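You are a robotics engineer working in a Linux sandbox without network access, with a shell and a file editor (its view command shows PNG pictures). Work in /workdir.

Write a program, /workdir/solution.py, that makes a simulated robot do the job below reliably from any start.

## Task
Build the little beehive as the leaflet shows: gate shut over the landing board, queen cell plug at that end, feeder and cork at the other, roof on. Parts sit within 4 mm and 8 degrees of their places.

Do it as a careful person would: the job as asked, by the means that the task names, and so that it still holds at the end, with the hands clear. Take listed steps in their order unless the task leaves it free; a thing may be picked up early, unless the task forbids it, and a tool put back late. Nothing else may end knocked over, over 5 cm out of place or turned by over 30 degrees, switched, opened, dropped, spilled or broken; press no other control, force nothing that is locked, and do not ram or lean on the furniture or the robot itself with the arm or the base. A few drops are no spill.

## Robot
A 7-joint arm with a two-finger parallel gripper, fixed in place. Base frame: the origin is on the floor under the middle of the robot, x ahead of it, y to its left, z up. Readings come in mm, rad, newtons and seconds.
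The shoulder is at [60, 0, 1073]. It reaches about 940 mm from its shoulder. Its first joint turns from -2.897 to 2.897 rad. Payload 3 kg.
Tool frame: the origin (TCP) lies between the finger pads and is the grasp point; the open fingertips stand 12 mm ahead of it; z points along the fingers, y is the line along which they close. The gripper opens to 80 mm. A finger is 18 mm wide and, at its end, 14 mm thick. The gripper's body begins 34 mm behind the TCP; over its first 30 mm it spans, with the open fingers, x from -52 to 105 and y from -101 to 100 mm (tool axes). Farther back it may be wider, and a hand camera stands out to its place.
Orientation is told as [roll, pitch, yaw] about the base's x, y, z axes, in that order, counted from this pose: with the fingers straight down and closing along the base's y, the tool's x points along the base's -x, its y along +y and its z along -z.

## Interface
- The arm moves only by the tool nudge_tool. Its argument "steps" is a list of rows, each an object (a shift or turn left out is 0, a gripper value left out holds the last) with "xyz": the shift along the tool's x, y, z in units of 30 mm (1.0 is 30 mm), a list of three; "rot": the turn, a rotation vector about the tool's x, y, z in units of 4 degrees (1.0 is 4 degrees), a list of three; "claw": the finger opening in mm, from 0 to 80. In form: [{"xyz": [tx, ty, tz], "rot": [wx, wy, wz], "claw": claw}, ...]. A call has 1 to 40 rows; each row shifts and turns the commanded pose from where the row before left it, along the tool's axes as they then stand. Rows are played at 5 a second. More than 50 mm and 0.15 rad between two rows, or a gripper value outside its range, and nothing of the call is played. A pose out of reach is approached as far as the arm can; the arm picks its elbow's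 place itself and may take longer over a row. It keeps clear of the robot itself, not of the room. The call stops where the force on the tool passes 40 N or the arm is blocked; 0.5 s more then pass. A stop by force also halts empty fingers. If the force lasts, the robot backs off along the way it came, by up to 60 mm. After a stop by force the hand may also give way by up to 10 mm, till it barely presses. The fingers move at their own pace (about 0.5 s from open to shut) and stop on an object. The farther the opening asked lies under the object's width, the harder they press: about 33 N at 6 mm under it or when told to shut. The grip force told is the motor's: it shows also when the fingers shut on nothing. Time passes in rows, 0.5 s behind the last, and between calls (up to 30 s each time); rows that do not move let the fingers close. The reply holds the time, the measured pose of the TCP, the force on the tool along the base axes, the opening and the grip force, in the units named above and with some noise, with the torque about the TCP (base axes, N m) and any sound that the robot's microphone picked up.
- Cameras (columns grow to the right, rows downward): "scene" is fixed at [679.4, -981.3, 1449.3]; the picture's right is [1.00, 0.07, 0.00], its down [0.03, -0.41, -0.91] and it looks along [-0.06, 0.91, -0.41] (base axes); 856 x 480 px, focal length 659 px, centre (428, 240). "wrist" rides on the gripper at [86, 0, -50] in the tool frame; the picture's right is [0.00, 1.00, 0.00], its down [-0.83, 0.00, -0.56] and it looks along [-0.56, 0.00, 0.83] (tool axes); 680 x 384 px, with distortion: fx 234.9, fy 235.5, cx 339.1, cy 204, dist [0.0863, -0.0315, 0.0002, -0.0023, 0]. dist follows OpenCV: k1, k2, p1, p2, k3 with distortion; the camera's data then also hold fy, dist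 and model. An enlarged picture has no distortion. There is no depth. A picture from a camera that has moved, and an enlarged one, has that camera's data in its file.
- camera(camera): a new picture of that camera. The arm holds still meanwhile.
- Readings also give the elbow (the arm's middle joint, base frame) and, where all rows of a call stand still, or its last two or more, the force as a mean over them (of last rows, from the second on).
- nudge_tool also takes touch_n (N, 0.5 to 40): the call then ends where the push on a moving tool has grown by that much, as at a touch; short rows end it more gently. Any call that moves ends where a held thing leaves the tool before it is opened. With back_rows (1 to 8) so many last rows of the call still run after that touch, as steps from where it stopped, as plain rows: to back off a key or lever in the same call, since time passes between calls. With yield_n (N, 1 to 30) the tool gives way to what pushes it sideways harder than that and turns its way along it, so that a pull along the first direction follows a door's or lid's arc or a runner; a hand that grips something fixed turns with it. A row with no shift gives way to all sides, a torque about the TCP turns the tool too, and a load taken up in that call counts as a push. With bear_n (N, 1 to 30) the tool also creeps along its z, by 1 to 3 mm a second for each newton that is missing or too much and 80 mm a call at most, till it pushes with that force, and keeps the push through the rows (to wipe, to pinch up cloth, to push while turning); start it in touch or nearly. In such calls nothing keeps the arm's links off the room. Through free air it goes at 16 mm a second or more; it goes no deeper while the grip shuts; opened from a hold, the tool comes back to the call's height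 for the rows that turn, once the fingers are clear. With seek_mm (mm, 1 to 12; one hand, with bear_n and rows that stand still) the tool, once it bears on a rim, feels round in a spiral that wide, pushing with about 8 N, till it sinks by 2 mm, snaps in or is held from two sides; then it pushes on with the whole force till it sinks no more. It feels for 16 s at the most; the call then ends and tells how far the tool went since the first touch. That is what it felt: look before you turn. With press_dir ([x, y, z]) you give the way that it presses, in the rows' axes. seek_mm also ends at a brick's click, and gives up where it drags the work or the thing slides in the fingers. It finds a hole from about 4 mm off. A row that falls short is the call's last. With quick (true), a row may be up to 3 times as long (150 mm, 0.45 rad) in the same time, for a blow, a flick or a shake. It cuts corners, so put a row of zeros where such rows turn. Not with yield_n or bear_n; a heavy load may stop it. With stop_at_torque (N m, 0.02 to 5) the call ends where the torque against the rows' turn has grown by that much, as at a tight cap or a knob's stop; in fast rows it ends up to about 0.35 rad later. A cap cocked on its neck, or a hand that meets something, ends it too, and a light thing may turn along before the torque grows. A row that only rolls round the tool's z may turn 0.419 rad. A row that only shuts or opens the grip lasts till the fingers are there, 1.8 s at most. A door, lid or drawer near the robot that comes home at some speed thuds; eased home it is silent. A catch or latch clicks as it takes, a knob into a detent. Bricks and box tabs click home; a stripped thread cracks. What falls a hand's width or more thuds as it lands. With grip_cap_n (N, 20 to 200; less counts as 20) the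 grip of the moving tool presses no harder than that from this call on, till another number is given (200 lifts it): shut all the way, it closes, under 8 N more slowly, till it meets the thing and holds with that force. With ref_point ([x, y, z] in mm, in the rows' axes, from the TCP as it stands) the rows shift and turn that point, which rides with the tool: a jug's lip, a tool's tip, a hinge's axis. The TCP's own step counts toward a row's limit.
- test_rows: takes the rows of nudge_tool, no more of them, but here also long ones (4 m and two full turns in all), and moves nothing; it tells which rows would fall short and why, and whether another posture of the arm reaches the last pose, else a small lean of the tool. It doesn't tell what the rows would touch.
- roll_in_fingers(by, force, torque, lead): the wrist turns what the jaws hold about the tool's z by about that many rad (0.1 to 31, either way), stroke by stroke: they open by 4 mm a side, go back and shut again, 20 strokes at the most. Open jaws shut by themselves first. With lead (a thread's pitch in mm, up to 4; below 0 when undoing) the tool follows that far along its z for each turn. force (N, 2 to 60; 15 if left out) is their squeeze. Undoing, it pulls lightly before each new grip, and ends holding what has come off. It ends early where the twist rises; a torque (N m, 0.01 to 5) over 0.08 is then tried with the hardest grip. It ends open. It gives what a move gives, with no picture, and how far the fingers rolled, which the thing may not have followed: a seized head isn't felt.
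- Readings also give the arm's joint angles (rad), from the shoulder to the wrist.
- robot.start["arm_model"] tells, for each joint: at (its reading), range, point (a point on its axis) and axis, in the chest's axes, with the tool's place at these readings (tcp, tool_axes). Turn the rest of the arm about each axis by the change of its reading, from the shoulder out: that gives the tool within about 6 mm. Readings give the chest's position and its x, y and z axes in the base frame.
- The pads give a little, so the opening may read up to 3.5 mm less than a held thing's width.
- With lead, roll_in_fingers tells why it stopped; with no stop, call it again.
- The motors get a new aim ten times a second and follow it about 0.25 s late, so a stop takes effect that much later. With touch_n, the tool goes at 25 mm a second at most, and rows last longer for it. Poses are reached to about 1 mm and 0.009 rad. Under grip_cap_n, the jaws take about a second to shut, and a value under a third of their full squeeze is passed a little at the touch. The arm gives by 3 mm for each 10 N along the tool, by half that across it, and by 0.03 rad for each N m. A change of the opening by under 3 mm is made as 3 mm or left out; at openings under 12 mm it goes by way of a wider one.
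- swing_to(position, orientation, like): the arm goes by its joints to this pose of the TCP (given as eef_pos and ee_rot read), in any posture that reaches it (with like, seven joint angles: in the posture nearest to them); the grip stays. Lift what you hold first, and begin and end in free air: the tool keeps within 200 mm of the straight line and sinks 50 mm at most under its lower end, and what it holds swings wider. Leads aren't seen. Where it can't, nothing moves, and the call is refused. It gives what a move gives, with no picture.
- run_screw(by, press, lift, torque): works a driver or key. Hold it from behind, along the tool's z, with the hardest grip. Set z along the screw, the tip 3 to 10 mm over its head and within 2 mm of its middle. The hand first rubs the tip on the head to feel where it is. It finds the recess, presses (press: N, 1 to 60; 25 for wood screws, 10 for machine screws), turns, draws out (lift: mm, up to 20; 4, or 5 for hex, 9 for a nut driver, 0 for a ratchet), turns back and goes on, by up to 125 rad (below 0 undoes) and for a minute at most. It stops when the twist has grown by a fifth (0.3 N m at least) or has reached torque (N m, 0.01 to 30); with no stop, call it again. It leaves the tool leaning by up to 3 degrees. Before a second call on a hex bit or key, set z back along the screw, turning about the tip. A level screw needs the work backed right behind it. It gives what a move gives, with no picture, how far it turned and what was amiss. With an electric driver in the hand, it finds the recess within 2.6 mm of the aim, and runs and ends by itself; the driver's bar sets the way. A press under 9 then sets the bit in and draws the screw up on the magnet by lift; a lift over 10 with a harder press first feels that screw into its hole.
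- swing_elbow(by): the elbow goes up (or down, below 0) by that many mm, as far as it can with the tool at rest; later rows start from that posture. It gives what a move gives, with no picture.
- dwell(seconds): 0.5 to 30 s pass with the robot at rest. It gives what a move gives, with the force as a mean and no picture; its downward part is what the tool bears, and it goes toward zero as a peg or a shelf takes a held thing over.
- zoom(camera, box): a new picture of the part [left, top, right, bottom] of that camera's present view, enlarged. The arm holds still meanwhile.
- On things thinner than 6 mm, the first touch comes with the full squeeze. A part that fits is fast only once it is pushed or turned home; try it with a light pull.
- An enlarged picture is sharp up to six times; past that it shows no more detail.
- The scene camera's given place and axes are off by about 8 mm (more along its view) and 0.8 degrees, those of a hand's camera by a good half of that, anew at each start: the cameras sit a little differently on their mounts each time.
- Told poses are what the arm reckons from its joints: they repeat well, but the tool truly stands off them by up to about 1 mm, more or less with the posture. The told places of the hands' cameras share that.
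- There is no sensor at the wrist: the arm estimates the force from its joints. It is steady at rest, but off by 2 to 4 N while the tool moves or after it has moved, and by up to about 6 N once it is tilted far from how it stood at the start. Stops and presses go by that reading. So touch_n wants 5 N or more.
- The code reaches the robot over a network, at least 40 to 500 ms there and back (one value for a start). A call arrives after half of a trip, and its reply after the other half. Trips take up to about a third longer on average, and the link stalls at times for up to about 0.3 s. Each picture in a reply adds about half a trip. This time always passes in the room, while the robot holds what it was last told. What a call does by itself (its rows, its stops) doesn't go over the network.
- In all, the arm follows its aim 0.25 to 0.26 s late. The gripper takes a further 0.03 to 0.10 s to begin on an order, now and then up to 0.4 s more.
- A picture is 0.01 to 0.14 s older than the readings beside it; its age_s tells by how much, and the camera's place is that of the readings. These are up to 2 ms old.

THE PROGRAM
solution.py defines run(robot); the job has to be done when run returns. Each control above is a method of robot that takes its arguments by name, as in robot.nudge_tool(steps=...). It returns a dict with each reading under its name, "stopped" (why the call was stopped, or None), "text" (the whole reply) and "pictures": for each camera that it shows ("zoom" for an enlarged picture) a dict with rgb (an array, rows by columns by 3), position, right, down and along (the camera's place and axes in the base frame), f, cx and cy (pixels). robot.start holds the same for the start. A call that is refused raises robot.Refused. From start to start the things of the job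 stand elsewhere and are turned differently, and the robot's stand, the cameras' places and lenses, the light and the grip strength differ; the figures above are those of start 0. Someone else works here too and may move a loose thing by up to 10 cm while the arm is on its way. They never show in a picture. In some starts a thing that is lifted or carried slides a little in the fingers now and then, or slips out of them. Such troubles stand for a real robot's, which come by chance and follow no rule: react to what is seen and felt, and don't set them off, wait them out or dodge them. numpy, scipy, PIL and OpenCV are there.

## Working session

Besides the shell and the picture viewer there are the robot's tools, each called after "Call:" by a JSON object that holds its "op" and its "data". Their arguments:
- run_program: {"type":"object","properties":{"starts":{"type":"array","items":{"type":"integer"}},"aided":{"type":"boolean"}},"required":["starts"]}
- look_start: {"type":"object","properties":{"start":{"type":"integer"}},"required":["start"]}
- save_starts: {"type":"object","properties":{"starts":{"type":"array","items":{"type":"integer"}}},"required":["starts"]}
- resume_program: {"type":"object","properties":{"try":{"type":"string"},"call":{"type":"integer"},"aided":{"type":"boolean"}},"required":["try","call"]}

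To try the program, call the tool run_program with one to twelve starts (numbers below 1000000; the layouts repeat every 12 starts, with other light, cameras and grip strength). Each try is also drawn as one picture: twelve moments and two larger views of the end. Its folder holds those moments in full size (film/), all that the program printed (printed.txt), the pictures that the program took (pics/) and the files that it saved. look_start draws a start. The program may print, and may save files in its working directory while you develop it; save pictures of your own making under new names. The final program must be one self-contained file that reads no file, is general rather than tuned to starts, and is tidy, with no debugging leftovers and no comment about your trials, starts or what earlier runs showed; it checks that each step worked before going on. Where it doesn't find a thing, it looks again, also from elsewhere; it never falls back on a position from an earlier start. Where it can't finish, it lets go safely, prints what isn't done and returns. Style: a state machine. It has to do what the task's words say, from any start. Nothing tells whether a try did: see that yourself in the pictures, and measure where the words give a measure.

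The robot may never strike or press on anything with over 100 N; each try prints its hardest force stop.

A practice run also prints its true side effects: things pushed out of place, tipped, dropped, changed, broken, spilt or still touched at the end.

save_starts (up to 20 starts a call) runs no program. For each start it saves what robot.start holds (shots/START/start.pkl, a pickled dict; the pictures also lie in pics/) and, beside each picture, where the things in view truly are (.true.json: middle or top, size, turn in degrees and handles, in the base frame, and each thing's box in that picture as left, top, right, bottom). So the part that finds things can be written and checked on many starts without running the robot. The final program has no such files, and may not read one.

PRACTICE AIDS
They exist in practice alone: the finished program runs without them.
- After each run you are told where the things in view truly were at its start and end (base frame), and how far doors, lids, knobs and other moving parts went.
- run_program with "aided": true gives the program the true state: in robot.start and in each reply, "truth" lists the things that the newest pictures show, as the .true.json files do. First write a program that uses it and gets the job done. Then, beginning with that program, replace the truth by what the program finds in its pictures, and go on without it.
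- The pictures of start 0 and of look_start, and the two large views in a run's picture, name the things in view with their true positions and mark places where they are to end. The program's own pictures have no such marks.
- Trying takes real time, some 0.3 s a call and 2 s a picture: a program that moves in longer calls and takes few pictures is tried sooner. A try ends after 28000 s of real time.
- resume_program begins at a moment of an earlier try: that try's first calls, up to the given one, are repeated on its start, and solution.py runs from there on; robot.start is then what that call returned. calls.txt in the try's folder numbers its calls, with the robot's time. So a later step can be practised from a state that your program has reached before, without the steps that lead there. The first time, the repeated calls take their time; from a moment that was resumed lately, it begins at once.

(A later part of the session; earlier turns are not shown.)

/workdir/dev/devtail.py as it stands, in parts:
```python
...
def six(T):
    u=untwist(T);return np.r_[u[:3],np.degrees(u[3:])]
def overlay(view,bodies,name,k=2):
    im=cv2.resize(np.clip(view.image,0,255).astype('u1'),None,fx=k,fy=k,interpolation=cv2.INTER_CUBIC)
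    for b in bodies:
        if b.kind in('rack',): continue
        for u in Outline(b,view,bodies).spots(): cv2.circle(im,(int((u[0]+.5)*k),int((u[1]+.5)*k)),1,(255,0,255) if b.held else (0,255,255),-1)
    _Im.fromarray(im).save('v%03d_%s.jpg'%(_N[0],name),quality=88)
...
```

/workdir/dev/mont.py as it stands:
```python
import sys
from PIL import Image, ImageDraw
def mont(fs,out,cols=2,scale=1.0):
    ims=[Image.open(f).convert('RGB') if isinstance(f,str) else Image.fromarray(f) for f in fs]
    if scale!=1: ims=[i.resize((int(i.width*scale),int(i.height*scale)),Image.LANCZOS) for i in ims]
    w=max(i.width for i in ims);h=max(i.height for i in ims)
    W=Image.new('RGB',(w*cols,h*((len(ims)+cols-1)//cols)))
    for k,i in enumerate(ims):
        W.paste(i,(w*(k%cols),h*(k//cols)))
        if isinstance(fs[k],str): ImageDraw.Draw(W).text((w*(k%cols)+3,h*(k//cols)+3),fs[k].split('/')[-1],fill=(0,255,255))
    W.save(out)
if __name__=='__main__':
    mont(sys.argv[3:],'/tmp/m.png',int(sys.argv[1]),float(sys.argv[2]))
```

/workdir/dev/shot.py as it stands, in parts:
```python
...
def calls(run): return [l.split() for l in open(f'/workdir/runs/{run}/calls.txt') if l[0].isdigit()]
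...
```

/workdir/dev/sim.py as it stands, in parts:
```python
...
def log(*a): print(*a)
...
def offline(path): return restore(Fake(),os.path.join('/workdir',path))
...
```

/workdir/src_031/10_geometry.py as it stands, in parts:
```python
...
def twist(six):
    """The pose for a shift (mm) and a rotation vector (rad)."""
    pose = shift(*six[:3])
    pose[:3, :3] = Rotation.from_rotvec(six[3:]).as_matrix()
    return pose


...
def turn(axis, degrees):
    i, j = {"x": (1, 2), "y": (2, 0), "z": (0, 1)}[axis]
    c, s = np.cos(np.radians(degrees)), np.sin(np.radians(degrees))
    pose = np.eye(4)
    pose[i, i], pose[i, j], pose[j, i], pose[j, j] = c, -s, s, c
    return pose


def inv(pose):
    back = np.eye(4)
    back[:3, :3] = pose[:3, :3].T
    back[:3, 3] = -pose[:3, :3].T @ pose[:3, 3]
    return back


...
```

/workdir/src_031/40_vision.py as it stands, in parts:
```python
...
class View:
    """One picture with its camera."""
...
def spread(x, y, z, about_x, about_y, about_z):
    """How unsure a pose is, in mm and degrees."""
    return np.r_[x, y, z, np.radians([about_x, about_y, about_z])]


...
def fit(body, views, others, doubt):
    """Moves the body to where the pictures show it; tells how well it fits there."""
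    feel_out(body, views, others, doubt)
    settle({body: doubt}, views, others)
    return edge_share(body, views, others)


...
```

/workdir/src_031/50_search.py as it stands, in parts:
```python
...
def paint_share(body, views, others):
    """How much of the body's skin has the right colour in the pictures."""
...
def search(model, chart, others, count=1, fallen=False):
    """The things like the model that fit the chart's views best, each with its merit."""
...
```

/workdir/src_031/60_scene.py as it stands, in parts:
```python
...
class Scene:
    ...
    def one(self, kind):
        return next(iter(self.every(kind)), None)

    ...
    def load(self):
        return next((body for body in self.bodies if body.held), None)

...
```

```bash
cd /workdir && python3 dev/mont.py 2 0.6 runs/031_start114/v107_sight_entrance.jpg runs/031_start114/v116_line_entrance.jpg runs/031_start114/v126_line_entrance.jpg runs/031_start114/v186_line_entrance.jpg; grep -n "stop:" runs/031_start117/log.txt | grep -v "as was asked" | cut -c1-250; grep -n "SETBACK" -B8 runs/031_start117/log.txt | cut -c1-200 | head -40
```

```text
444:[601 1192s]   stop: stopped in row 2: the force on the tool passed its limit at 40 N (the readings are from after the stop); the commanded pose is now the measured one [0.3 0.3 1.1]
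21-[37 154s]   found cover 1.04 [ 665. -211.  747.]
22-[37 154s]   found cover 0.99 [ 574. -396.  747.]
23-[37 164s]   found block 1.02 [ 494. -359.  755.]
24-[37 175s]   found stand 0.97 [ 499. -189.  750.]
25-[37 224s]   found gate 0.94 [ 560. -195.  744.]
26-[37 242s]   found plug 1.05 [ 523. -278.  749.]
27-[37 254s]   found cork 1.16 [ 494. -389.  773.]
28-[40 270s]   confirm hive 0.12 [-1.23 -0.57  1.15]
29:[40 270s] SETBACK the hive is not where it was
```

View /tmp/m.png

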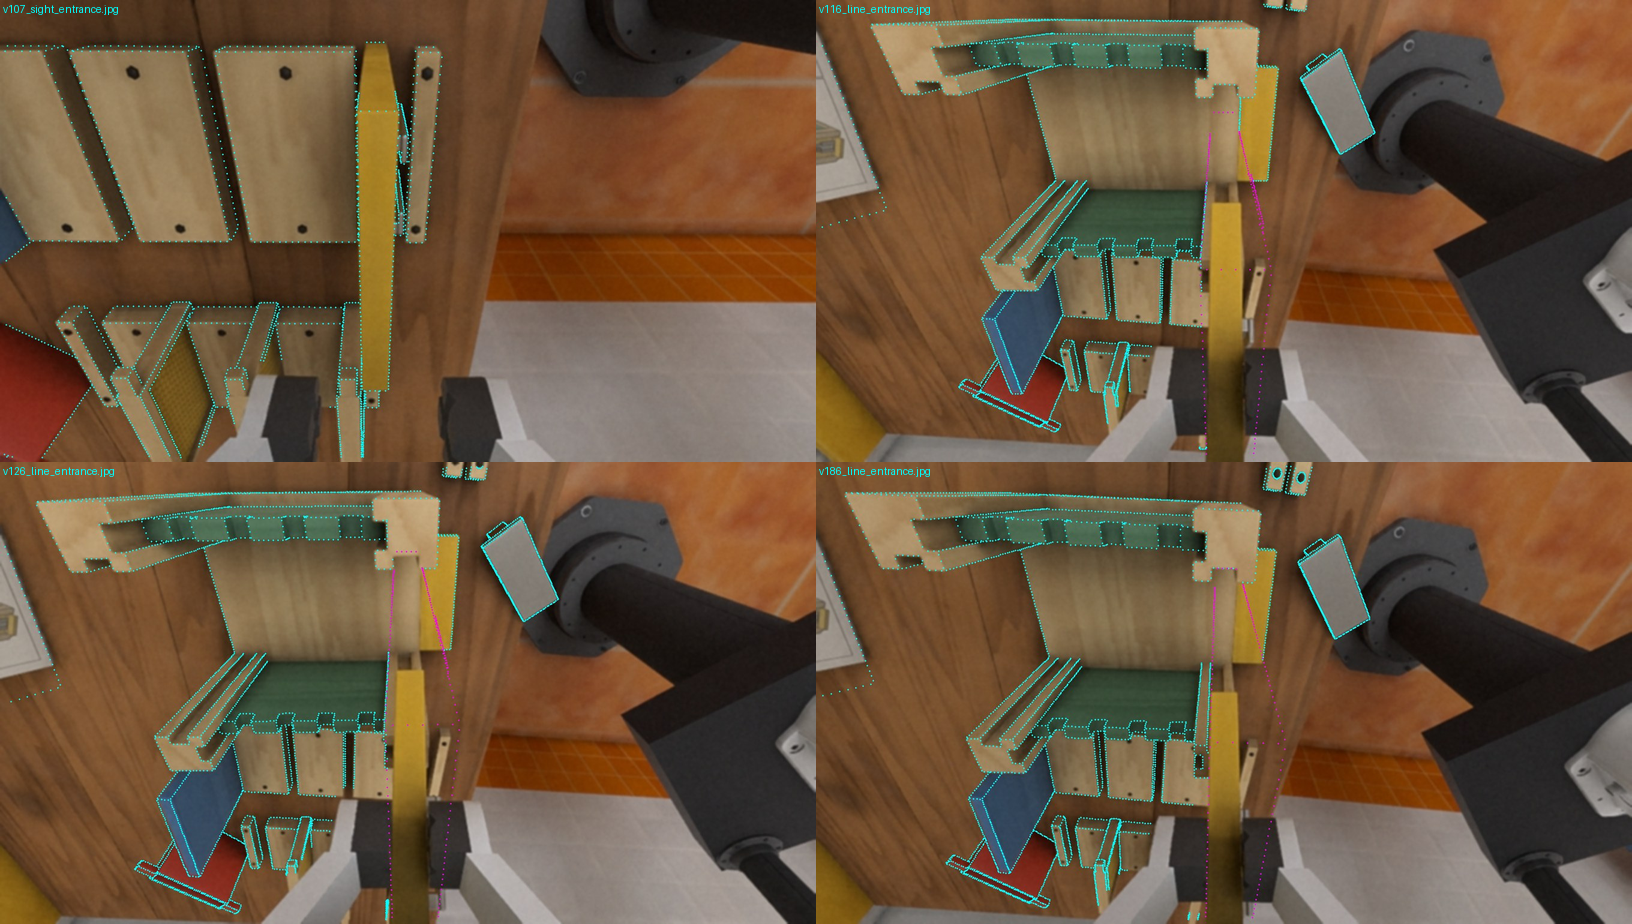

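```bash
cd /workdir && sed -n 108,118p runs/031_start114/calls.txt | cut -c1-330; ls runs/031_start114/pics | sed -n 1,400p | tr '\n' ' ' | cut -c1-1500; echo; W=220 ./lgs 031_start117 "STATE locate cork" 60
```

```text
108 217.9 s nudge_tool
109 220.8 s nudge_tool
110 222.0 s nudge_tool
111 223.4 s nudge_tool
112 227.3 s nudge_tool
113 227.6 s zoom
114 229.1 s nudge_tool
115 230.4 s nudge_tool
116 230.7 s zoom
117 232.4 s nudge_tool
118 232.8 s zoom
000_scene.json 000_scene.png 000_wrist.json 000_wrist.png 003_zoom.json 003_zoom.png 006_zoom.json 006_zoom.png 008_zoom.json 008_zoom.png 010_zoom.json 010_zoom.png 015_zoom.json 015_zoom.png 018_zoom.json 018_zoom.png 022_zoom.json 022_zoom.png 024_zoom.json 024_zoom.png 027_zoom.json 027_zoom.png 029_zoom.json 029_zoom.png 032_zoom.json 032_zoom.png 036_zoom.json 036_zoom.png 039_zoom.json 039_zoom.png 041_zoom.json 041_zoom.png 044_zoom.json 044_zoom.png 049_zoom.json 049_zoom.png 059_zoom.json 059_zoom.png 067_zoom.json 067_zoom.png 070_zoom.json 070_zoom.png 072_zoom.json 072_zoom.png 075_zoom.json 075_zoom.png 077_zoom.json 077_zoom.png 079_zoom.json 079_zoom.png 081_zoom.json 081_zoom.png 090_zoom.json 090_zoom.png 092_zoom.json 092_zoom.png 098_zoom.json 098_zoom.png 105_zoom.json 105_zoom.png 108_zoom.json 108_zoom.png 110_zoom.json 110_zoom.png 112_zoom.json 112_zoom.png 115_zoom.json 115_zoom.png 123_zoom.json 123_zoom.png 125_zoom.json 125_zoom.png 130_zoom.json 130_zoom.png 137_zoom.json 137_zoom.png 140_zoom.json 140_zoom.png 142_zoom.json 142_zoom.png 145_zoom.json 145_zoom.png 147_zoom.json 147_zoom.png 149_zoom.json 149_zoom.png 151_zoom.json 151_zoom.png 153_zoom.json 153_zoom.png 155_zoom.json 155_zoom.png 158_zoom.json 158_zoom.png 160_zoom.json 160_zoom.png 165_zoom.json 165_zoom.png 167_zoom.json 167_zoom.png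 170_zoom.json 170_zoom.png 172_zoom.json 172_zoom.png 174_zoom.json 174_zoom.png 179_zoom.json 179_zoom.png 181_zoom.json 181_zoom.png 184_zoom.js

[567 1138s] sight cork 0.9 [0.08 0.88 -0.01 -0.11 0.02 0.3 ]
[568 1147s] route hold [0. 0. 15. -127.28 127.28 0. ] tool polar [-41.79 583.49 784.99 -0. 0. 40.34] berth cover [-3.75 664.73 886.62 0. -0. 34.89]
[568 1147s] STATE grasp cork
[571 1151s] sight cork 0.99 [-0.14 -0.85 0.06 0.31 -0.15 1.08]
[574 1154s] gap 19.6
[577 1160s] confirm hive 0.81 [0.01 -0.39 0.01]
[580 1163s] line 50 miss [0.27 0.49] [-0.29 -0.48 -1.19 -0.04 -0.37 0.03] merit 0.89 grip [-0.02 0.69 0.75 0.32 0.22 -0.14] anchor 0.89 [-0. 0.25 0.05]
[582 1166s] line 14 miss [0.31 0.11] [0.31 -0.09 -0.22 -0.17 -0.03 -0.04] merit 0.80 grip [0.05 0.69 0.66 0.41 0.11 -0.11] anchor 0.88 [-0.09 -0.02 0.01]
[584 1168s] line 14 miss [0.64 0.58] [-0.59 -0.57 -0.05 0.3 0.23 -0.29] merit 0.79 grip [0.06 0.69 0.64 0.39 0.07 0.15] anchor 0.85 [0.31 -0.25 -0.01]
[586 1170s] line 14 miss [0.25 0.14] [0.25 -0.13 -0.21 -0.13 0.04 -0.02] merit 0.78 grip [0.07 0.69 0.65 0.33 0.06 -0.16] anchor 0.88 [-0.28 -0.01 0.03]
[587 1173s] down (0, 0) height 0.0 [-2.5 -0.8 6.4]
[590 1176s] STATE check cork
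[595 1181s] confirm hive 0.78 [-0.37 0.2 0.03]
[595 1182s] measure [0.94 0.9 0.9 0.91] [-0.49 0.84 -0.16] 0.1
[595 1182s] CHECKPOINT 595 13 table 740.0
[595 1185s] STATE drag roof
[595 1185s] drag roof [-35.3 778.19 779.79 0. -0. 0. ] [-22.71 22.54 0. ]
[598 1190s] sight roof 1.23 [-0.7 0.46 -0.13 0.05 -0.23 -0.02]
[601 1192s] stop: stopped in row 2: the force on the tool passed its limit at 40 N (the readings are from after the stop); the commanded pose is now the measured one [0.3 0.3 1.1]
[606 1196s] sight roof 1.3 [0.47 0.35 -1.48 -0.12 0.25 0.03]
[606 1196s] dragged [-0.18 -0.5 -0.28] [-0.12 0.25 0.03]
[606 1204s] STATE drag roof
[606 1204s] drag roof [-35.3 778.94 779.95 0. -0. 0. ] [-22.72 22.53 0. ]
[609 1208s] sight roof 1.21 [-0.11 -0.05 -0.07 0.14 -0.16 -0.04]
[617 1216s] sight roof 1.27 [-0.32 -2.37 -1.48 -0.15 0.18 0.21]
[617 1216s] dragged [-18.8 19.83 -0.15] [-0.15 0.18 0.21]
[617 1218s] STATE drag roof
[617 1218s] drag roof [-34.92 771.89 779.98 0. -0. 0. ] [-40.95 40.37 0. ]
[620 1222s] sight roof 1.2 [-0.08 -0.22 -0.3 0.25 -0.08 -0.05]
[628 1230s] sight roof 1.22 [0.48 -6.35 -1.49 -0.14 0.05 -0.07]
[628 1230s] dragged [-38.08 37.86 -0.31] [-0.14 0.05 -0.07]
[629 1231s] route hold [0. 0. 43.5 -180. 0. 0. ] tool polar [-34.23 775.91 783.55 -0. -0. 79.51] berth hive [-3.98 635.8 913.52 0. 0. 95.55]
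[629 1231s] STATE grasp roof
[632 1234s] sight roof 1.3 [-0.59 -0.4 -0.65 -0.05 0.16 -0.09]
[635 1237s] gap 15.9
[640 1246s] line 45 miss [1.95 1.54] [-1.07 0.72 0.27 -0.08 0.03 -0.51] merit 0.75 grip [-0.65 0.59 1.01 0.01 0.43 0.17] anchor 0.00 [0. 0. 0.]
[642 1248s] line 45 miss [0.07 0.55] [-0.05 0.54 -0.2 0.36 -0.2 0.01] merit 0.77 grip [-0.61 0.59 1.01 0.01 0.41 0.16] anchor 0.00 [0. 0. 0.]
[643 1253s] down (0, 0) height 0.1 [-1.3 -0.2 -1.9]
[646 1255s] STATE check roof
[651 1261s] confirm hive 0.77 [0.85 -0.15 0.08]
[651 1262s] measure [1.18 1.15] [0.05 -0.07 -0.03] 0.1
[651 1262s] CHECKPOINT 651 14 table 740.0
[651 1262s] STATE finish None
```

```bash
cd /workdir && sed -n 438,456p runs/031_start117/log.txt | cut -c1-260; grep -c zoom runs/031_start114/calls.txt; grep -n zoom runs/031_start114/calls.txt | sed -n 18,34p | tr '\n' ' '; python3 dev/mont.py 3 0.75 runs/031_start114/pics/{105,108,110,112,115,123}_zoom.png
```

```text
[595 1182s] STATE plan roof
[595 1185s] STATE drag roof
[595 1185s]   drag roof [-35.3  778.19 779.79   0.    -0.     0.  ] [-22.71  22.54   0.  ]
[598 1190s]   sight roof 1.23 [-0.7   0.46 -0.13  0.05 -0.23 -0.02]
[600 1191s]   stop: stopped in row 5: the force on the tool changed by as much as was asked; the commanded pose now lies on the row's line, as far along as the tool got [-0.1 -1.5  0. ]
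[600 1191s]   off [-35.3  778.19 769.79  -0.    -0.     0.  ] [ -0.69   0.24 -11.11   0.    -0.23   0.11] [ 23.  75. 119.] [-0.56  1.16 -0.09  0.98  0.1   1.   -0.04]
[601 1192s]   stop: stopped in row 2: the force on the tool passed its limit at 40 N (the readings are from after the stop); the commanded pose is now the measured one [0.3 0.3 1.1]
[601 1192s]   off [-34.9  746.65 780.79  -0.    -0.    -0.4 ] [-32.11  -5.    -0.11   0.    -0.23   0.11] [ 55.  68. 119.] [-0.56  1.16 -0.09  0.99  0.1   1.   -0.04]
[606 1196s]   sight roof 1.3 [ 0.47  0.35 -1.48 -0.12  0.25  0.03]
[606 1196s]   dragged [-0.18 -0.5  -0.28] [-0.12  0.25  0.03]
[606 1196s] STATE plan roof
[606 1204s] STATE drag roof
[606 1204s]   drag roof [-35.3  778.94 779.95   0.    -0.     0.  ] [-22.72  22.53   0.  ]
[609 1208s]   sight roof 1.21 [-0.11 -0.05 -0.07  0.14 -0.16 -0.04]
[611 1210s]   stop: stopped in row 5: the force on the tool changed by as much as was asked; the commanded pose now lies on the row's line, as far along as the tool got [-0.9 -0.6  0.1]
[611 1210s]   off [-35.3  778.94 769.95   0.    -0.     0.  ] [ -0.99   0.05 -11.05   0.    -0.     0.29] [ 22.  75. 119.] [-0.56  1.17 -0.09  0.97  0.1   1.01 -0.03]
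[617 1216s]   sight roof 1.27 [-0.32 -2.37 -1.48 -0.15  0.18  0.21]
[617 1216s]   dragged [-18.8   19.83  -0.15] [-0.15  0.18  0.21]
[617 1216s] STATE plan roof
130
52:52 125.9 s zoom 55:55 129.0 s zoom 57:57 131.1 s zoom 59:59 133.2 s zoom 61:61 135.2 s zoom 63:63 137.2 s zoom 65:65 139.2 s zoom 72:72 155.2 s zoom 74:74 158.8 s zoom 79:79 166.4 s zoom 85:85 178.3 s zoom 88:88 181.5 s zoom 90:90 184.1 s zoom 92:92 186.1 s zoom 94:94 188.0 s zoom 101:101 203.8 s zoom 103:103 207.4 s zoom 
```

View /tmp/m.png

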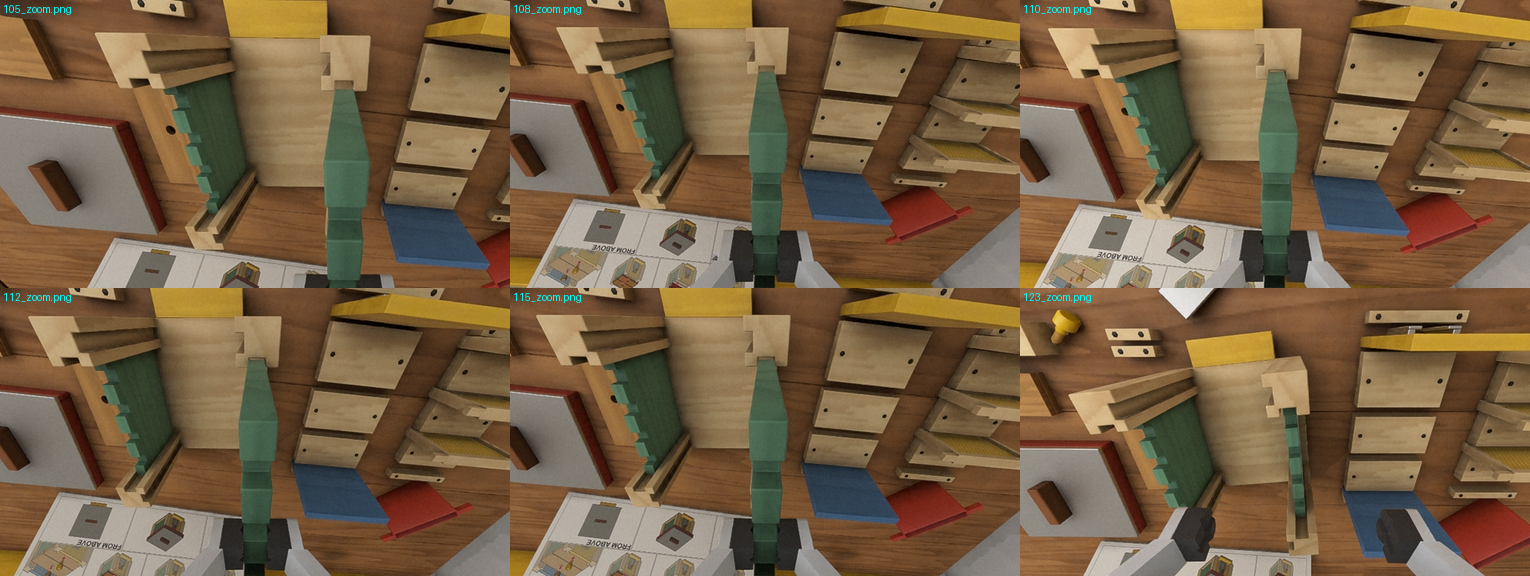

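```bash
cd /workdir && cat > dev/pic.py <<'E'
import sys,glob
def pic(run,call):
    d=glob.glob('/workdir/runs/%s*'%run)[0]
    z=[int(l.split()[0]) for l in open(d+'/calls.txt') if 'zoom' in l]
    return sorted(glob.glob(d+'/pics/*_zoom.png'))[z.index(call)]
if __name__=='__main__': print(*[pic(sys.argv[1],int(c)) for c in sys.argv[2:]])
E
python3 dev/mont.py 2 1 $(python3 dev/pic.py 031_start114 107 113 116 126)
```

```text
(no output)
```

View /tmp/m.png

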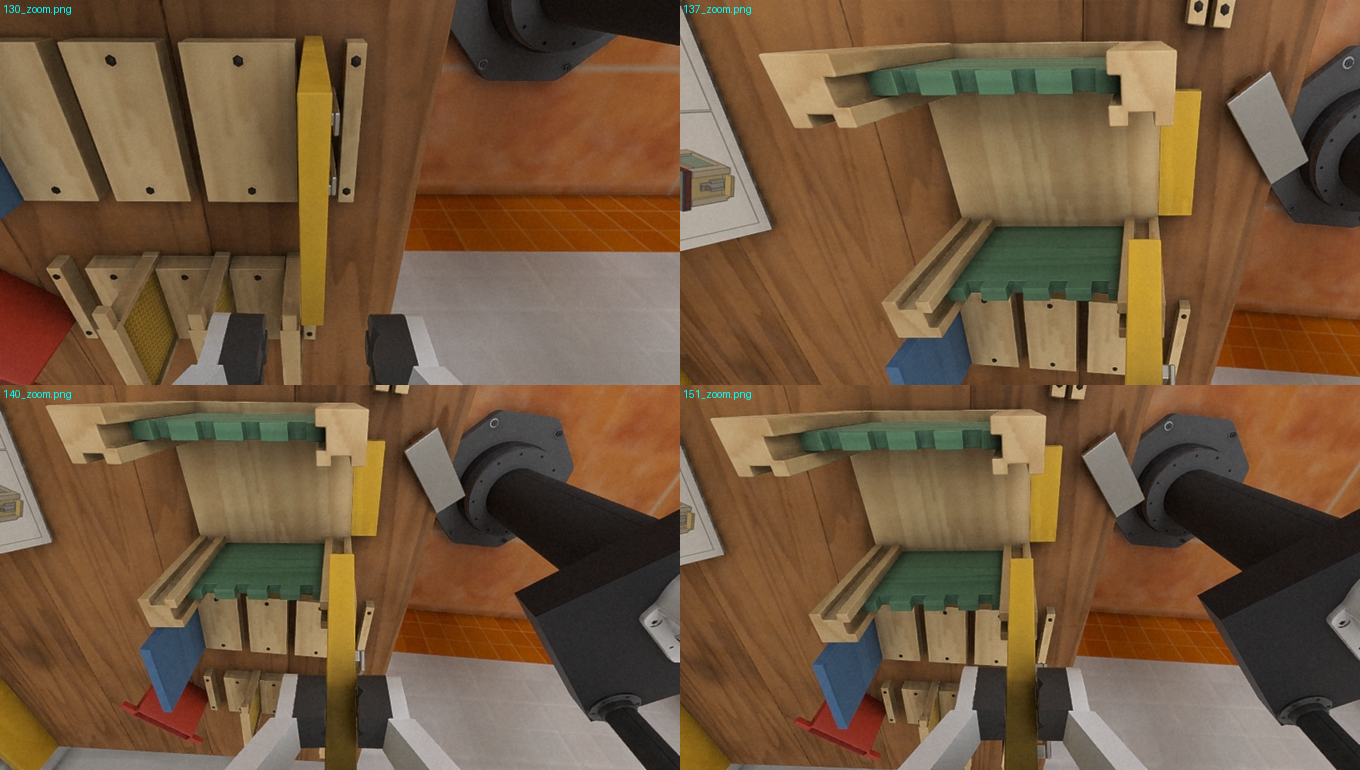

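```bash
cd /workdir && cat > /tmp/mer.py <<'E'
import sys,re,glob,numpy as np,collections
D=collections.defaultdict(list)
for f in sorted(glob.glob('/workdir/runs/029*/log.txt')+glob.glob('/workdir/runs/03[01]*/log.txt')+glob.glob('/workdir/runs/024*/log.txt')):
    step=None
    for l in open(f):
        if 'STATE' in l: step=l.split('STATE')[1].split()[-1]
        if 'route hold' in l: stage='berth None' in l
        if 'SLID' in l: print('SLID',f.split('/')[-2],l.split()[0],step)
        m=re.search(r' line .* merit ([\d.]+)',l)
        if m and float(m[1])>0: D[step,stage].append((float(m[1]),f.split('/')[-2][:3]+'_'+f.split('/')[-2][9:],l.split()[0][1:]))
for k,v in sorted(D.items()):
    v.sort();a=np.array([x[0] for x in v]);seen=[];low=[]
    for x in v:
        if x[1] not in seen: seen.append(x[1]);low.append(x)
    print(k,len(a),np.quantile(a,[.02,.1,.5]).round(2),low[:4])
E
python3 /tmp/mer.py; cat dev/sim.py | head -60; cat runs/031_start114/pics/140_zoom.json
```

```text
SLID 024_start72 [58 wall
SLID 024_start74 [275 gate
SLID 024_start74 [318 gate
SLID 024_start75 [99 wall
SLID 024_start75 [250 frame
SLID 024_start78 [490 plug
SLID 024_start82 [429 cover
SLID 024_start83 [302 frame
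SLID 029_start101 [52 wall
SLID 029_start104 [322 frame
SLID 029_start106 [485 plug
SLID 029_start107 [364 frame
SLID 029_start96 [176 wall
SLID 029_start97 [82 wall
SLID 030_start19 [53 wall
SLID 030_start19 [205 gate
SLID 030_start21 [406 gate
SLID 030_start21 [822 roof
SLID 031_start108 [310 gate
SLID 031_start108 [777 frame
SLID 031_start108 [811 frame
SLID 031_start114 [55 wall
SLID 031_start118 [425 cover
('cork', False) 163 [0.53 0.66 0.8 ] [(0.48, '024_74', '714'), (0.61, '031_109', '500'), (0.62, '030_23', '630'), (0.65, '031_110', '543')]
('cork', True) 8 [0.66 0.67 0.81] [(0.66, '030_20', '647'), (0.68, '030_18', '973'), (0.75, '030_19', '723'), (0.82, '030_22', '812')]
('cover', False) 205 [0.7  0.76 0.85] [(0.65, '029_105', '424'), (0.67, '031_113', '368'), (0.69, '024_82', '429'), (0.7, '030_21', '620')]
('cover', True) 4 [0.7  0.71 0.82] [(0.7, '031_117', '450'), (0.9, '031_112', '350'), (0.91, '024_76', '336')]
('feeder', False) 141 [0.53 0.61 0.66] [(0.51, '024_83', '387'), (0.59, '029_105', '345'), (0.59, '029_107', '418'), (0.59, '031_109', '315')]
('feeder', True) 21 [0.56 0.57 0.65] [(0.56, '029_105', '324'), (0.57, '024_74', '515'), (0.63, '024_83', '360'), (0.64, '024_81', '319')]
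('frame', False) 480 [0.72 0.79 0.88] [(0.6, '029_97', '260'), (0.64, '029_107', '360'), (0.64, '031_109', '257'), (0.7, '024_83', '336')]
('gate', False) 62 [0.73 0.78 0.86] [(0.71, '024_82', '188'), (0.73, '029_106', '182'), (0.75, '029_102', '193'), (0.77, '024_81', '192')]
('gate', True) 75 [0.7  0.74 0.81] [(0.67, '029_104', '200'), (0.73, '024_78', '172'), (0.74, '024_79', '162'), (0.74, '029_102', '163')]
('plug', False) 553 [0.37 0.54 0.67] [(0.29, '029_102', '1692'), (0.58, '030_23', '555'), (0.58, '031_110', '499'), (0.61, '029_103', '496')]
('plug', True) 55 [0.21 0.38 0.66] [(0.21, '024_76', '551'), (0.38, '029_100', '448'), (0.47, '031_112', '513'), (0.55, '030_23', '523')]
('roof', False) 96 [0.59 0.66 0.81] [(0.57, '030_21', '824'), (0.64, '031_110', '567'), (0.65, '024_77', '554'), (0.66, '029_103', '561')]
('wall', False) 595 [0.24 0.74 0.84] [(0.2, '031_114', '134'), (0.63, '024_74', '171'), (0.68, '024_79', '107'), (0.69, '029_97', '82')]
# dev: offline planner harness:  exec(open('dev/sim.py').read()); b=offline('runs/x/ck150.pkl')
import sys,glob,os,pickle,time; sys.path.insert(0,'/workdir/dev')
from mont import mont
os.chdir('/tmp')
for _f in sorted(glob.glob('/workdir/src/*.py'))+['/workdir/dev/devtail.py']: exec(compile(open(_f).read(),_f,'exec'))
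DEV={}
def log(*a): print(*a)
class Fake:
    class Refused(Exception): pass
    def __init__(s):
        s.start=pickle.load(open('/workdir/shots/0/start.pkl','rb'))
    def dwell(s,**k): return {k:v for k,v in s.start.items() if k not in('pictures',)}
    def test_rows(s,**k): return {}
def offline(path): return restore(Fake(),os.path.join('/workdir',path))
def why(b,part,berths):
    P=b.planner
    for h in HOLDS[part.kind]:
        tool=part.pose@h.approach;hand=hand_shape(round(h.opening))
        print(six(h.approach).round(),'pick %.1f'%P.pick_cost(part,part.pose,h),'strain %.1f'%P.strain(tool),'low %.1f'%(apply(tool,hand.points)[:,2].min()-b.scene.table),'room %.1f'%b.scene.room_for(hand,tool,[part]),
          'self %.1f'%min(separation(hand,standoff(tool,d),part.shape,part.pose,9) for d in (0,15,40)),'place',np.round([P.place_cost(part,x,h) for x in berths[:4]],1),b.arm.polar(tool).round(1))
def topview(b,extra=(),k=0.9,size=(760,900)):
    R=turn('z',-heading(b.hive.middle-b.arm.shoulder));im=np.full((size[0],size[1],3),255,'u1')
    def px(p): q=apply(R,np.atleast_2d(p)-b.arm.shoulder);return np.c_[size[1]/2-q[:,1]*k,size[0]-(q[:,0]-280)*k].astype(np.int32)
    for shape,pose,col,name in [(x.shape,x.pose,(0,0,0) if x.kind!='rack' else (180,180,180),x.kind) for x in b.scene.bodies]+list(extra):
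        for so in shape.solids:
            c=apply(pose,[(x,y,z) for x,y in so.outline for z in(so.bottom,so.top)]);cv2.polylines(im,[cv2.convexHull(px(c))],True,col,1)
    cv2.polylines(im,[px(np.c_[b.scene.ground[:,0],np.zeros(len(b.scene.ground))])],True,(0,200,0),1)
    return im
{"position": [568.5, 274.3, 1073.5], "right": [-0.6287, -0.7776, 0.0017], "down": [-0.6443, 0.5221, 0.5588], "along": [-0.4353, 0.3502, -0.8293], "f": 284.3, "cx": 335.5, "cy": 202.9, "age_s": 0.04}
```

```bash
cd /workdir && ls runs/031_start114/*.pkl; grep -h -A1 "SLID" runs/0{24,29,30,31}*/log.txt | grep line | sed -e 's/ \+/ /g' -e 's/.*merit/merit/' | cut -c1-90; cat > dev/hand.py <<'E'
exec(open('/workdir/dev/sim.py').read())
import json
from PIL import Image
from pic import pic
def view_at(b,run,call,gap):
    f=pic(run,call);d=json.load(open(f[:-3]+'json'));d['rgb']=np.array(Image.open(f).convert('RGB'))
    return View(d,b.scene.camera,gap)
def last_ck(run,call):
    d=glob.glob('/workdir/runs/%s*'%run)[0]
    return max((f for f in glob.glob(d+'/ck*.pkl') if int(f.split('ck')[-1][:-4])<=call),key=lambda f:int(f.split('ck')[-1][:-4]))
E
cat > /tmp/h1.py <<'E'
exec(open('/workdir/dev/hand.py').read())
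b=offline(last_ck('031_start114',113));part=b.scene.one('entrance');part.held=True
grip=inv(twist([0,0,111.9,-np.pi,0,0]))
for call in (113,116,126,186):
    v=view_at(b,'031_start114',call,11);R=[]
    t=time.time()
    for a in range(-90,91,15):
        part.pose=turn('y',a)@grip
        m=fit(part,[v],b.scene.bodies,spread(8,.4,8,.4,8,.4));R.append((m,paint_share(part,[v],b.scene.bodies),a,part.pose))
    print(call,time.time()-t)
    for m,p,a,T in sorted(R,key=lambda r:-r[0])[:4]: print('  ',round(m,2),round(p,2),a,six(T@inv(grip)),six(inv(T)))
    part.pose=max(R,key=lambda r:r[0])[3];overlay(v,b.scene.bodies,'h%d'%call)
E
python3 /tmp/h1.py; python3 dev/mont.py 2 0.55 /tmp/v001_h1*.jpg
```

```text
runs/031_start114/ck103.pkl
runs/031_start114/ck41.pkl
runs/031_start114/ck74.pkl
merit 0.87 grip [-0.55 -0.47 6.65 -0.21 0.4 -0. ] anchor 0.85 [-0.11 0.11 -0.02]
merit 0.87 grip [-0.3 0.18 4.27 0.21 -1.27 0.07] anchor 0.00 [0. 0. 0.]
merit 0.85 grip [-0.13 0.41 6.05 -0.22 -4.68 -0.13] anchor 0.00 [0. 0. 0.]
merit 0.85 grip [-0.09 0.28 5.9 -0.24 0.11 0.04] anchor 0.82 [0.13 0.19 0.04]
merit 0.84 grip [-0.5 0.26 5.99 0.18 -0.64 0.14] anchor 0.77 [-0.15 -0.23 -0.03]
merit 0.76 grip [-0.79 -0.12 3.68 0.39 -3.79 0.21] anchor 0.88 [3.6 1.04 0.45]
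merit 0.69 grip [ 0.85 0.27 6.18 0.29 -0.36 0.05] anchor 0.84 [ 0.01 0.2 -0.08]
merit 0.80 grip [ 0.46 -0.47 7.56 0.13 -0.76 0.08] anchor 0.77 [ 0.38 0.2 -0. ]
merit 0.83 grip [-0.52 0.71 7.41 0.17 -0.06 -0.03] anchor 0.84 [ 0.17 -0.11 -0.01]
merit 0.90 grip [-0.12 0.15 6.64 -0.29 -1.1 0.15] anchor 0.79 [-0.09 0.01 -0.01]
merit 0.76 grip [ 2.19 0.41 0.18 -0.99 -13.41 0.9 ] anchor 0.86 [-0.08 0.02 0.15]
merit 0.73 grip [ 0.55 -0.08 1.01 -1.6 0.43 0.01] anchor 0.70 [0.07 0.01 0.03]
merit 0.84 grip [-0.08 0.34 4.71 -0.22 -0.06 -0.17] anchor 0.80 [-0.19 0.05 0.01]
merit 0.69 grip [-0.32 -0.65 5.4 0.01 -0.1 0.03] anchor 0.78 [ 0.19 0.21 -0.12]
merit 0.82 grip [-0.76 -0.46 6.91 -0.27 -0.33 -0. ] anchor 0.85 [-0.38 0.33 0.03]
merit 0.88 grip [-0.77 -0.3 8.04 0.8 -8.1 0.34] anchor 0.00 [0. 0. 0.]
merit 0.90 grip [-1.62 -0.07 8.75 0. -0.93 0.46] anchor 0.74 [ 0.09 -0.05 -0.04]
merit 0.65 grip [-0.33 0.18 0.29 0.07 0.4 -0.15] anchor 0.00 [0. 0. 0.]
merit 0.81 grip [ 1.91 -0.29 4.07 0.2 1.72 0.11] anchor 0.00 [0. 0. 0.]
merit 0.80 grip [-0.28 0.02 4.86 0.16 -1.18 -0.08] anchor 0.74 [ 0.04 0.18 -0.02]
merit 0.86 grip [ 0.03 -0.1 5.61 0.29 -1.42 0.07] anchor 0.65 [-0.24 -0.06 0.02]
merit 0.85 grip [-0.74 -0.38 7.49 -0.15 0.06 -0.17] anchor 0.86 [-0.09 0.13 0.03]
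merit 0.87 grip [ 0.1 -0.05 7.68 -0.32 -0.02 0.03] anchor 0.83 [-0.14 -0.11 0.02]
113 0.3601071834564209
   0.86 0.68 -60 [-13.42  -0.48  20.64  -0.5  -60.79   0.3 ] [ -11.46   -0.68  133.68 -154.84   -0.45  -90.83]
   0.8 0.67 -75 [-15.87  -0.55  10.65  -0.73 -65.69   0.22] [  -3.16   -0.73  130.74 -150.65   -0.33  -97.26]
   0.76 0.64 -90 [-16.1   -0.71  -1.03  -0.47 -72.18   0.35] [   5.91   -0.69  126.92 -145.11   -0.52 -105.77]
   0.56 0.6 -45 [ -5.48  -0.25  19.67  -0.43 -59.72   0.42] [ -14.22   -0.43  126.55 -155.75   -0.64  -89.41]
116 0.41375279426574707
   0.78 0.56 -75 [ -8.11  -0.17  15.48  -0.2  -68.34  -0.01] [ -11.39   -0.23  125.15 -148.77    0.01 -100.98]
   0.7 0.5 -45 [ -6.08  -0.09  25.71  -0.5  -64.56  -0.11] [ -20.61   -0.29  128.44 -151.78    0.16  -95.87]
   0.66 0.53 -90 [-14.78  -0.23  -2.2    0.09 -65.42   0.14] [  8.15  -0.19 124.42 151.38   0.21  97.23]
   0.61 0.54 -60 [-16.57  -0.28   5.46  -0.23 -61.67   0.1 ] [   3.06   -0.31  129.07 -154.37   -0.16  -92.14]
126 0.39797043800354004
   0.85 0.6 -60 [-14.37  -0.43  18.99  -1.   -72.47   0.24] [ -13.77   -0.82  131.32 -144.43   -0.34 -105.84]
   0.76 0.56 -75 [-21.51  -0.59  10.6    0.03 -67.55   0.58] [ -1.58  -0.46 135.83 149.59   0.86 100.05]
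   0.64 0.52 -90 [-20.21  -0.38  -6.42  -0.24 -65.78   0.43] [  14.15   -0.26  127.7  -150.96   -0.63  -97.62]
   0.59 0.56 -45 [-11.41  -0.41  17.54  -0.19 -64.83   0.82] [ -11.01   -0.47  129.68 -151.79   -1.22  -96.39]
186 0.3751645088195801
   0.95 0.6 -75 [-16.78  -0.45  19.31  -0.17 -68.64  -0.05] [ -11.87   -0.52  134.56 -148.53    0.08 -101.39]
   0.84 0.6 -90 [-22.02  -0.42   6.37  -0.43 -68.95  -0.16] [   1.96   -0.59  134.73 -148.06    0.24 -101.66]
   0.81 0.59 -60 [-21.95  -0.46  11.73  -0.06 -65.57  -0.03] [  -1.6    -0.49  136.74 -151.28    0.04  -97.43]
   0.72 0.51 -45 [-13.01  -0.37  32.09  -0.29 -62.08  -0.31] [ -22.27   -0.5   138.41 -153.98    0.47  -92.68]Traceback (most recent call last):
  File "/workdir/dev/mont.py", line 13, in <module>
    mont(sys.argv[3:],'/tmp/m.png',int(sys.argv[1]),float(sys.argv[2]))
    ~~~~^^^^^^^^^^^^^^^^^^^^^^^^^^^^^^^^^^^^^^^^^^^^^^^^^^^^^^^^^^^^^^^
  File "/workdir/dev/mont.py", line 4, in mont
    ims=[Image.open(f).convert('RGB') if isinstance(f,str) else Image.fromarray(f) for f in fs]
         ~~~~~~~~~~^^^
    fp = builtins.open(filename, "rb")
FileNotFoundError: [Errno 2] No such file or directory: '/tmp/v001_h1*.jpg'
```

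View /tmp/m.png

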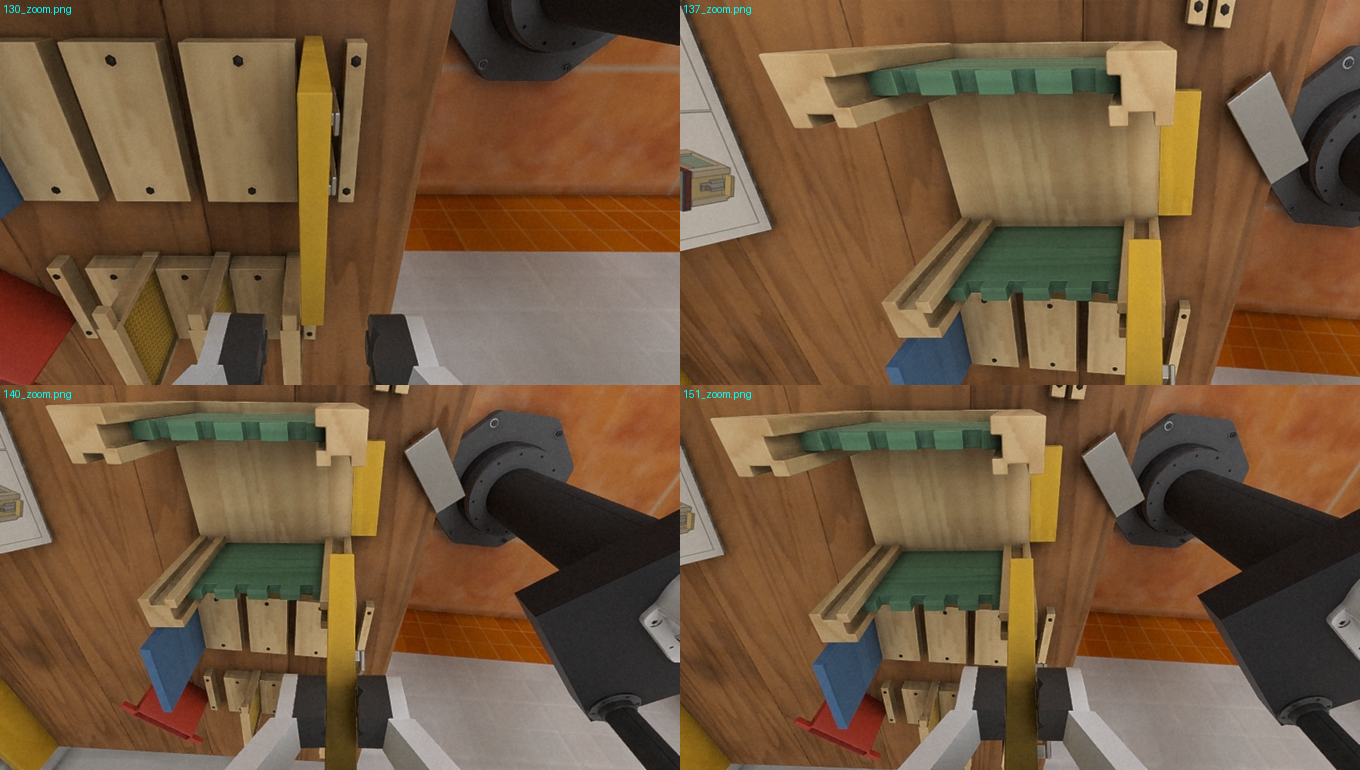

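```bash
cd /workdir && W=190 ./lgs 031_start108 "STATE locate gate" 120 | grep -v "confirm\|STATE \(grasp\|check\)" | sed -e 's/np.float64//; s/array//g' | head -90
```

```text
[208 583s] sight gate 1.1 [-0.03 0.17 0.54 0.75 -0.38 -3.1 ]
[209 604s] route hold [0. 10.14 20. 56.23 -56.23 76.68] tool polar [18.85 494.59 780.13 -0.02 -0.13 196.71] berth None [6.76 694.35 772.56 0.45 0.26 -59.71]
[212 608s] sight gate 1.19 [0.54 -2.12 0.14 0.07 -0.2 2.81]
[215 612s] gap 35.2
[221 628s] line 25 miss [0.27 3.08] [-0.09 0.92 1.32 2.34 0.13 -1.01] merit 0.85 grip [0.64 0.08 1.31 -0.9 -2.52 -0.2 ] anchor 0.00 [0. 0. 0.]
[223 630s] line 25 miss [0.74 1.01] [0.72 -0.12 0.6 -0.59 -0.49 -0.63] merit 0.89 grip [0.36 -0.09 0.99 -1.47 -1.18 0.06] anchor 0.00 [0. 0. 0.]
[224 632s] down (0, 0) height -0.6 [-2.5 0.9 -0.5]
[233 639s] sight gate 1.05 [0.34 -2. 0.22 -0.9 -1.37 -0.57]
[234 642s] route hold [0. 2. 68. 78.39 -78.39 62.91] tool polar [10.42 672.11 774.14 0.02 0. -64.84] berth None [19.05 644.85 759.05 0. 0. 100.95]
[237 645s] sight gate 1.04 [1.01 0.17 -1.08 0.55 -0.25 0.18]
[240 647s] gap 35.2
[245 659s] line 25 miss [0.39 1.66] [0.39 1.65 0.75 0.17 -0.14 0.02] merit 0.76 grip [-0.64 -0.12 0.09 -0.06 0.12 -0.06] anchor 0.00 [0. 0. 0.]
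[247 660s] line 25 miss [0.39 0.54] [-0.17 0.5 0.8 0.17 0.35 0.12] merit 0.77 grip [-0.65 -0.13 0.09 -0.07 0.11 -0.06] anchor 0.00 [0. 0. 0.]
[248 663s] down (0, 0) height -0.5 [-0.7 -0.5 1.5]
[257 671s] sight gate 1.02 [-0.58 -1.88 0.74 0.23 0.78 -1.08]
[258 672s] route hold [0. -2.44 91.2 104.74 104.74 -37.09] tool polar [16.91 650.62 759.8 0.65 0.18 -76.81] berth hive [35.03 669.77 899.85 0.15 -0.6 13.79]
[262 678s] sight gate 1.19 [0.83 -2.24 -0.14 -0.33 -0.19 1.79]
[265 682s] gap 35.5
[267 684s] stop: stopped in row 4: the held thing left the tool; the commanded pose is now the measured one [-3.2 -0.6 -1. ]
[267 684s] SETBACK the arm did not arrive (stopped in row 4: the held thing left the tool; the commanded pose is now the measured one)
[267 684s] STATE recover gate
[267 684s] SETBACK the gate slipped out of the fingers
[267 684s] STATE recover gate
[289 768s] refind gate [671. 239. 749.] ((1.01), ([671., 239., 749.]), ([-0.01, -1. , 0. ]))
[289 768s] refound gate [671. 239. 749.] up [-0.01 -1. 0. ]
[294 783s] sight gate 1.12 [-0.01 0.99 -0.32 -0.17 -0.25 -0.14]
[295 786s] route hold [0. -19.5 79. -94.15 94.15 49.01] tool polar [18.46 659.14 762.18 0.61 0.06 -83.01] berth None [53.76 546.93 822.28 0.1 0.66 171.33]
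[299 790s] sight gate 0.99 [-0.34 -0.19 0.54 0.42 0.06 1.55]
[302 793s] gap 15.7
[310 813s] SLID
[310 813s] line 30 miss [0.52 2.39] [0.51 -0.38 -6.66 -1.7 -0.06 -0.33] merit 0.81 grip [1.91 -0.29 4.07 0.2 1.72 0.11] anchor 0.00 [0. 0. 0.]
[312 815s] line 30 miss [0.17 0.43] [0.06 -0.1 -1.84 -0.33 0.07 -0.04] merit 0.82 grip [1.79 -0.35 4.13 0.05 1.77 -0.08] anchor 0.00 [0. 0. 0.]
[313 818s] down (0, 0) height -0.8 [-1.3 -2. 4.3]
[321 826s] sight gate 0.36 [0.24 -0.44 -0.76 -0.38 -0.73 -1.74]
[321 826s] SETBACK the gate is not where it was
[321 826s] STATE recover gate
[341 899s] refind gate [558. 159. 785.] ((0.42), ([499., 228., 772.]), ([0.74, 0.4 , 0.54]))
[350 966s] refind gate [422. 417. 772.] ((0.36), ([484., 380., 755.]), ([0.96, 0.27, -0.01]))
[361 1055s] refind gate [485. 538. 800.] ((0.46), ([501., 554., 781.]), ([0.97, -0.25, -0.01]))
[390 1201s] refind gate [716. 486. 772.] (0.28, ([636., 442., 786.]), ([-0.02, -0.13, 0.99]))
[401 1252s] refind gate [787. 421. 759.] (0.21, ([733., 448., 786.]), ([-0.01, -0.04, 1. ]))
[413 1303s] refind gate [771. 215. 785.] ((0.36), ([726., 159., 774.]), ([0.9 , -0.44, -0.03]))
[413 1303s] SETBACK the gate is not in sight
[413 1303s] STATE recover gate
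[433 1375s] refind gate [547. 148. 785.] ((0.44), ([494., 228., 775.]), ([0.89, 0.45, 0.01]))
[443 1417s] refind gate [500. 547. 778.] ((0.46), ([507., 554., 770.]), ([0.99, -0.12, -0.01]))
[455 1458s] refind gate [362. 659. 790.] (0.37, ([372., 683., 752.]), ([-0.84, 0.54, -0. ]))
[484 1562s] refind gate [787. 427. 755.] (0.27, ([696., 372., 786.]), ([-0.01, -0.01, 1. ]))
[494 1599s] refind gate [721. 480. 772.] (0.22, ([712., 486., 786.]), ([0.01, 0.05, 1. ]))
[504 1634s] refind gate [444. 661. 753.] (0.36, ([382., 673., 751.]), ([0.83, 0.56, 0. ]))
[504 1634s] SETBACK the gate is not in sight
[504 1634s] STATE recover gate
[525 1703s] refind gate [547. 148. 786.] ((0.39), ([607., 197., 750.]), ([-0.13, -0.99, -0. ]))
[535 1740s] refind gate [489. 559. 778.] ((0.4), ([503., 560., 774.]), ([1. , -0.06, -0. ]))
[545 1783s] refind gate [411. 420. 780.] ((0.76), ([377., 436., 783.]), ([0. , -0.48, 0.88]))
[574 1883s] refind gate [785. 429. 756.] (0.28, ([709., 381., 785.]), ([0.01, 0.02, 1. ]))
[585 1920s] refind gate [698. 506. 772.] ((0.28), ([759., 508., 764.]), ([-0.5 , 0.87, 0. ]))
[597 1960s] refind gate [768. 219. 791.] ((0.4), ([768., 170., 811.]), ([0.33, 0.55, -0.77]))
[597 1960s] refound gate [377. 436. 783.] up [0. -0.48 0.88]
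[602 1974s] sight gate 0.84 [-0.33 0.05 -0.13 0.05 -0.11 -0.02]
[603 2037s] RESCUE 16.526911678742024
[603 2037s] route hold [-0.1 -20.6 94.05 117.18 -131.6 -2.82] tool polar [54.1 526.92 833.59 -0.15 -0.5 163.4 ] berth None [14.28 606.49 793.65 0.76 0.21 105.72]
[607 2041s] sight gate 0.86 [-0.22 0.72 -1.13 0.46 0.11 -0.14]
[610 2044s] gap 15.4
[616 2055s] line 30 miss [1.92 3.26] [-1.26 -0.03 -0.31 -1.96 1.99 -0.73] merit 0.79 grip [-3.01 -0.49 1.29 -1.87 2.18 0.77] anchor 0.00 [0. 0. 0.]
[618 2057s] line 30 miss [0.92 0.55] [-0.92 -0.54 -0.02 -0.62 0.37 0.02] merit 0.74 grip [-2.93 -0.61 1.24 -1.95 2.18 0.74] anchor 0.00 [0. 0. 0.]
[619 2060s] down (0, 0) height 0.8 [-2.5 1.9 -0.2]
[622 2062s] STATE recover gate
[642 2125s] refind gate [619. 201. 743.] ((1.04), ([620., 201., 744.]), ([0.01, 0.97, 0.22]))
[642 2125s] refound gate [620. 201. 744.] up [0.01 0.97 0.22]
[647 2137s] sight gate 1.0 [-0.1 0.07 -0.05 0.38 0.31 -1.08]
[648 2138s] route hold [0. -2.44 91.2 104.74 104.74 -37.09] tool polar [15.64 604.39 759.94 0.65 0.18 -75.86] berth hive [35.06 669.18 899.4 0.15 -0.6 13.89]
[653 2144s] sight gate 1.22 [0.29 -2.34 -1.41 -0.42 -0.14 0.53]
[656 2147s] gap 35.5
[657 2148s] SETBACK the gate slipped out of the fingers
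[657 2148s] STATE recover gate
[658 2148s] stop: stopped in row 1: the held thing left the tool; the commanded pose is now the measured one [-2.2 0.6 -1. ]
[677 2211s] refind gate [620. 197. 744.] ((1.01), ([620., 197., 744.]), ([-0.01, 0.98, 0.22]))
[677 2211s] refound gate [620. 197. 744.] up [-0.01 0.98 0.22]
[682 2224s] sight gate 0.98 [0.07 0.24 0.2 -0.24 0.08 1.27]
[683 2225s] route hold [0. -2.44 91.2 104.74 104.74 -37.09] tool polar [15.31 604.07 760.7 0.64 0.16 -74.2 ] berth hive [35.06 669.45 899.3 0.15 -0.6 13.86]
[687 2230s] sight gate 1.2 [0.19 -2.85 -1.62 -0.23 0.09 -1.94]
[690 2233s] gap 35.5
[698 2246s] line 90 miss [0.89 2.1 ] [0.86 -1.9 0.36 -0.23 -0.72 0.65] merit 0.83 grip [-1.13 -0.05 1.01 -0.93 -0.33 -0.01] anchor 0.74 [-0.07 -0.25 0. ]
[700 2248s] line 90 miss [0.42 1.19] [0.41 -1.12 0.11 -0.56 -0.39 0.2 ] merit 0.81 grip [-1.19 -0.04 1.05 -1. -0.29 -0.09] anchor 0.75 [0.16 -0.01 0.04]
[702 2254s] line 16 miss [0.41 0.14] [-0.4 -0.04 -0.86 0.31 -0.02 0.24] merit 0.00 grip [-1.19 -0.04 1.05 -1. -0.29 -0.09] anchor 0.60 [0.32 -0.09 -0.1 ]
[704 2257s] line 16 miss [0.53 0.49] [-0.52 0.43 -0.3 -0.01 0.09 -0.22] merit 0.00 grip [-1.19 -0.04 1.05 -1. -0.29 -0.09] anchor 0.59 [-0.21 -0.06 0.03]
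[706 2260s] line 16 miss [0.54 0.36] [-0.53 0.33 -0.25 -0.01 0.1 -0.11] merit 0.00 grip [-1.19 -0.04 1.05 -1. -0.29 -0.09] anchor 0.59 [0.2 0.17 -0.08]
[708 2262s] line 16 miss [0.34 0.3 ] [0.33 -0.27 -0.34 0.04 0.07 -0.08] merit 0.00 grip [-1.19 -0.04 1.05 -1. -0.29 -0.09] anchor 0.62 [-0.08 0.02 -0.01]
[709 2265s] down (0, 0) height 0.6 [-0.3 1.3 -0.1]
```

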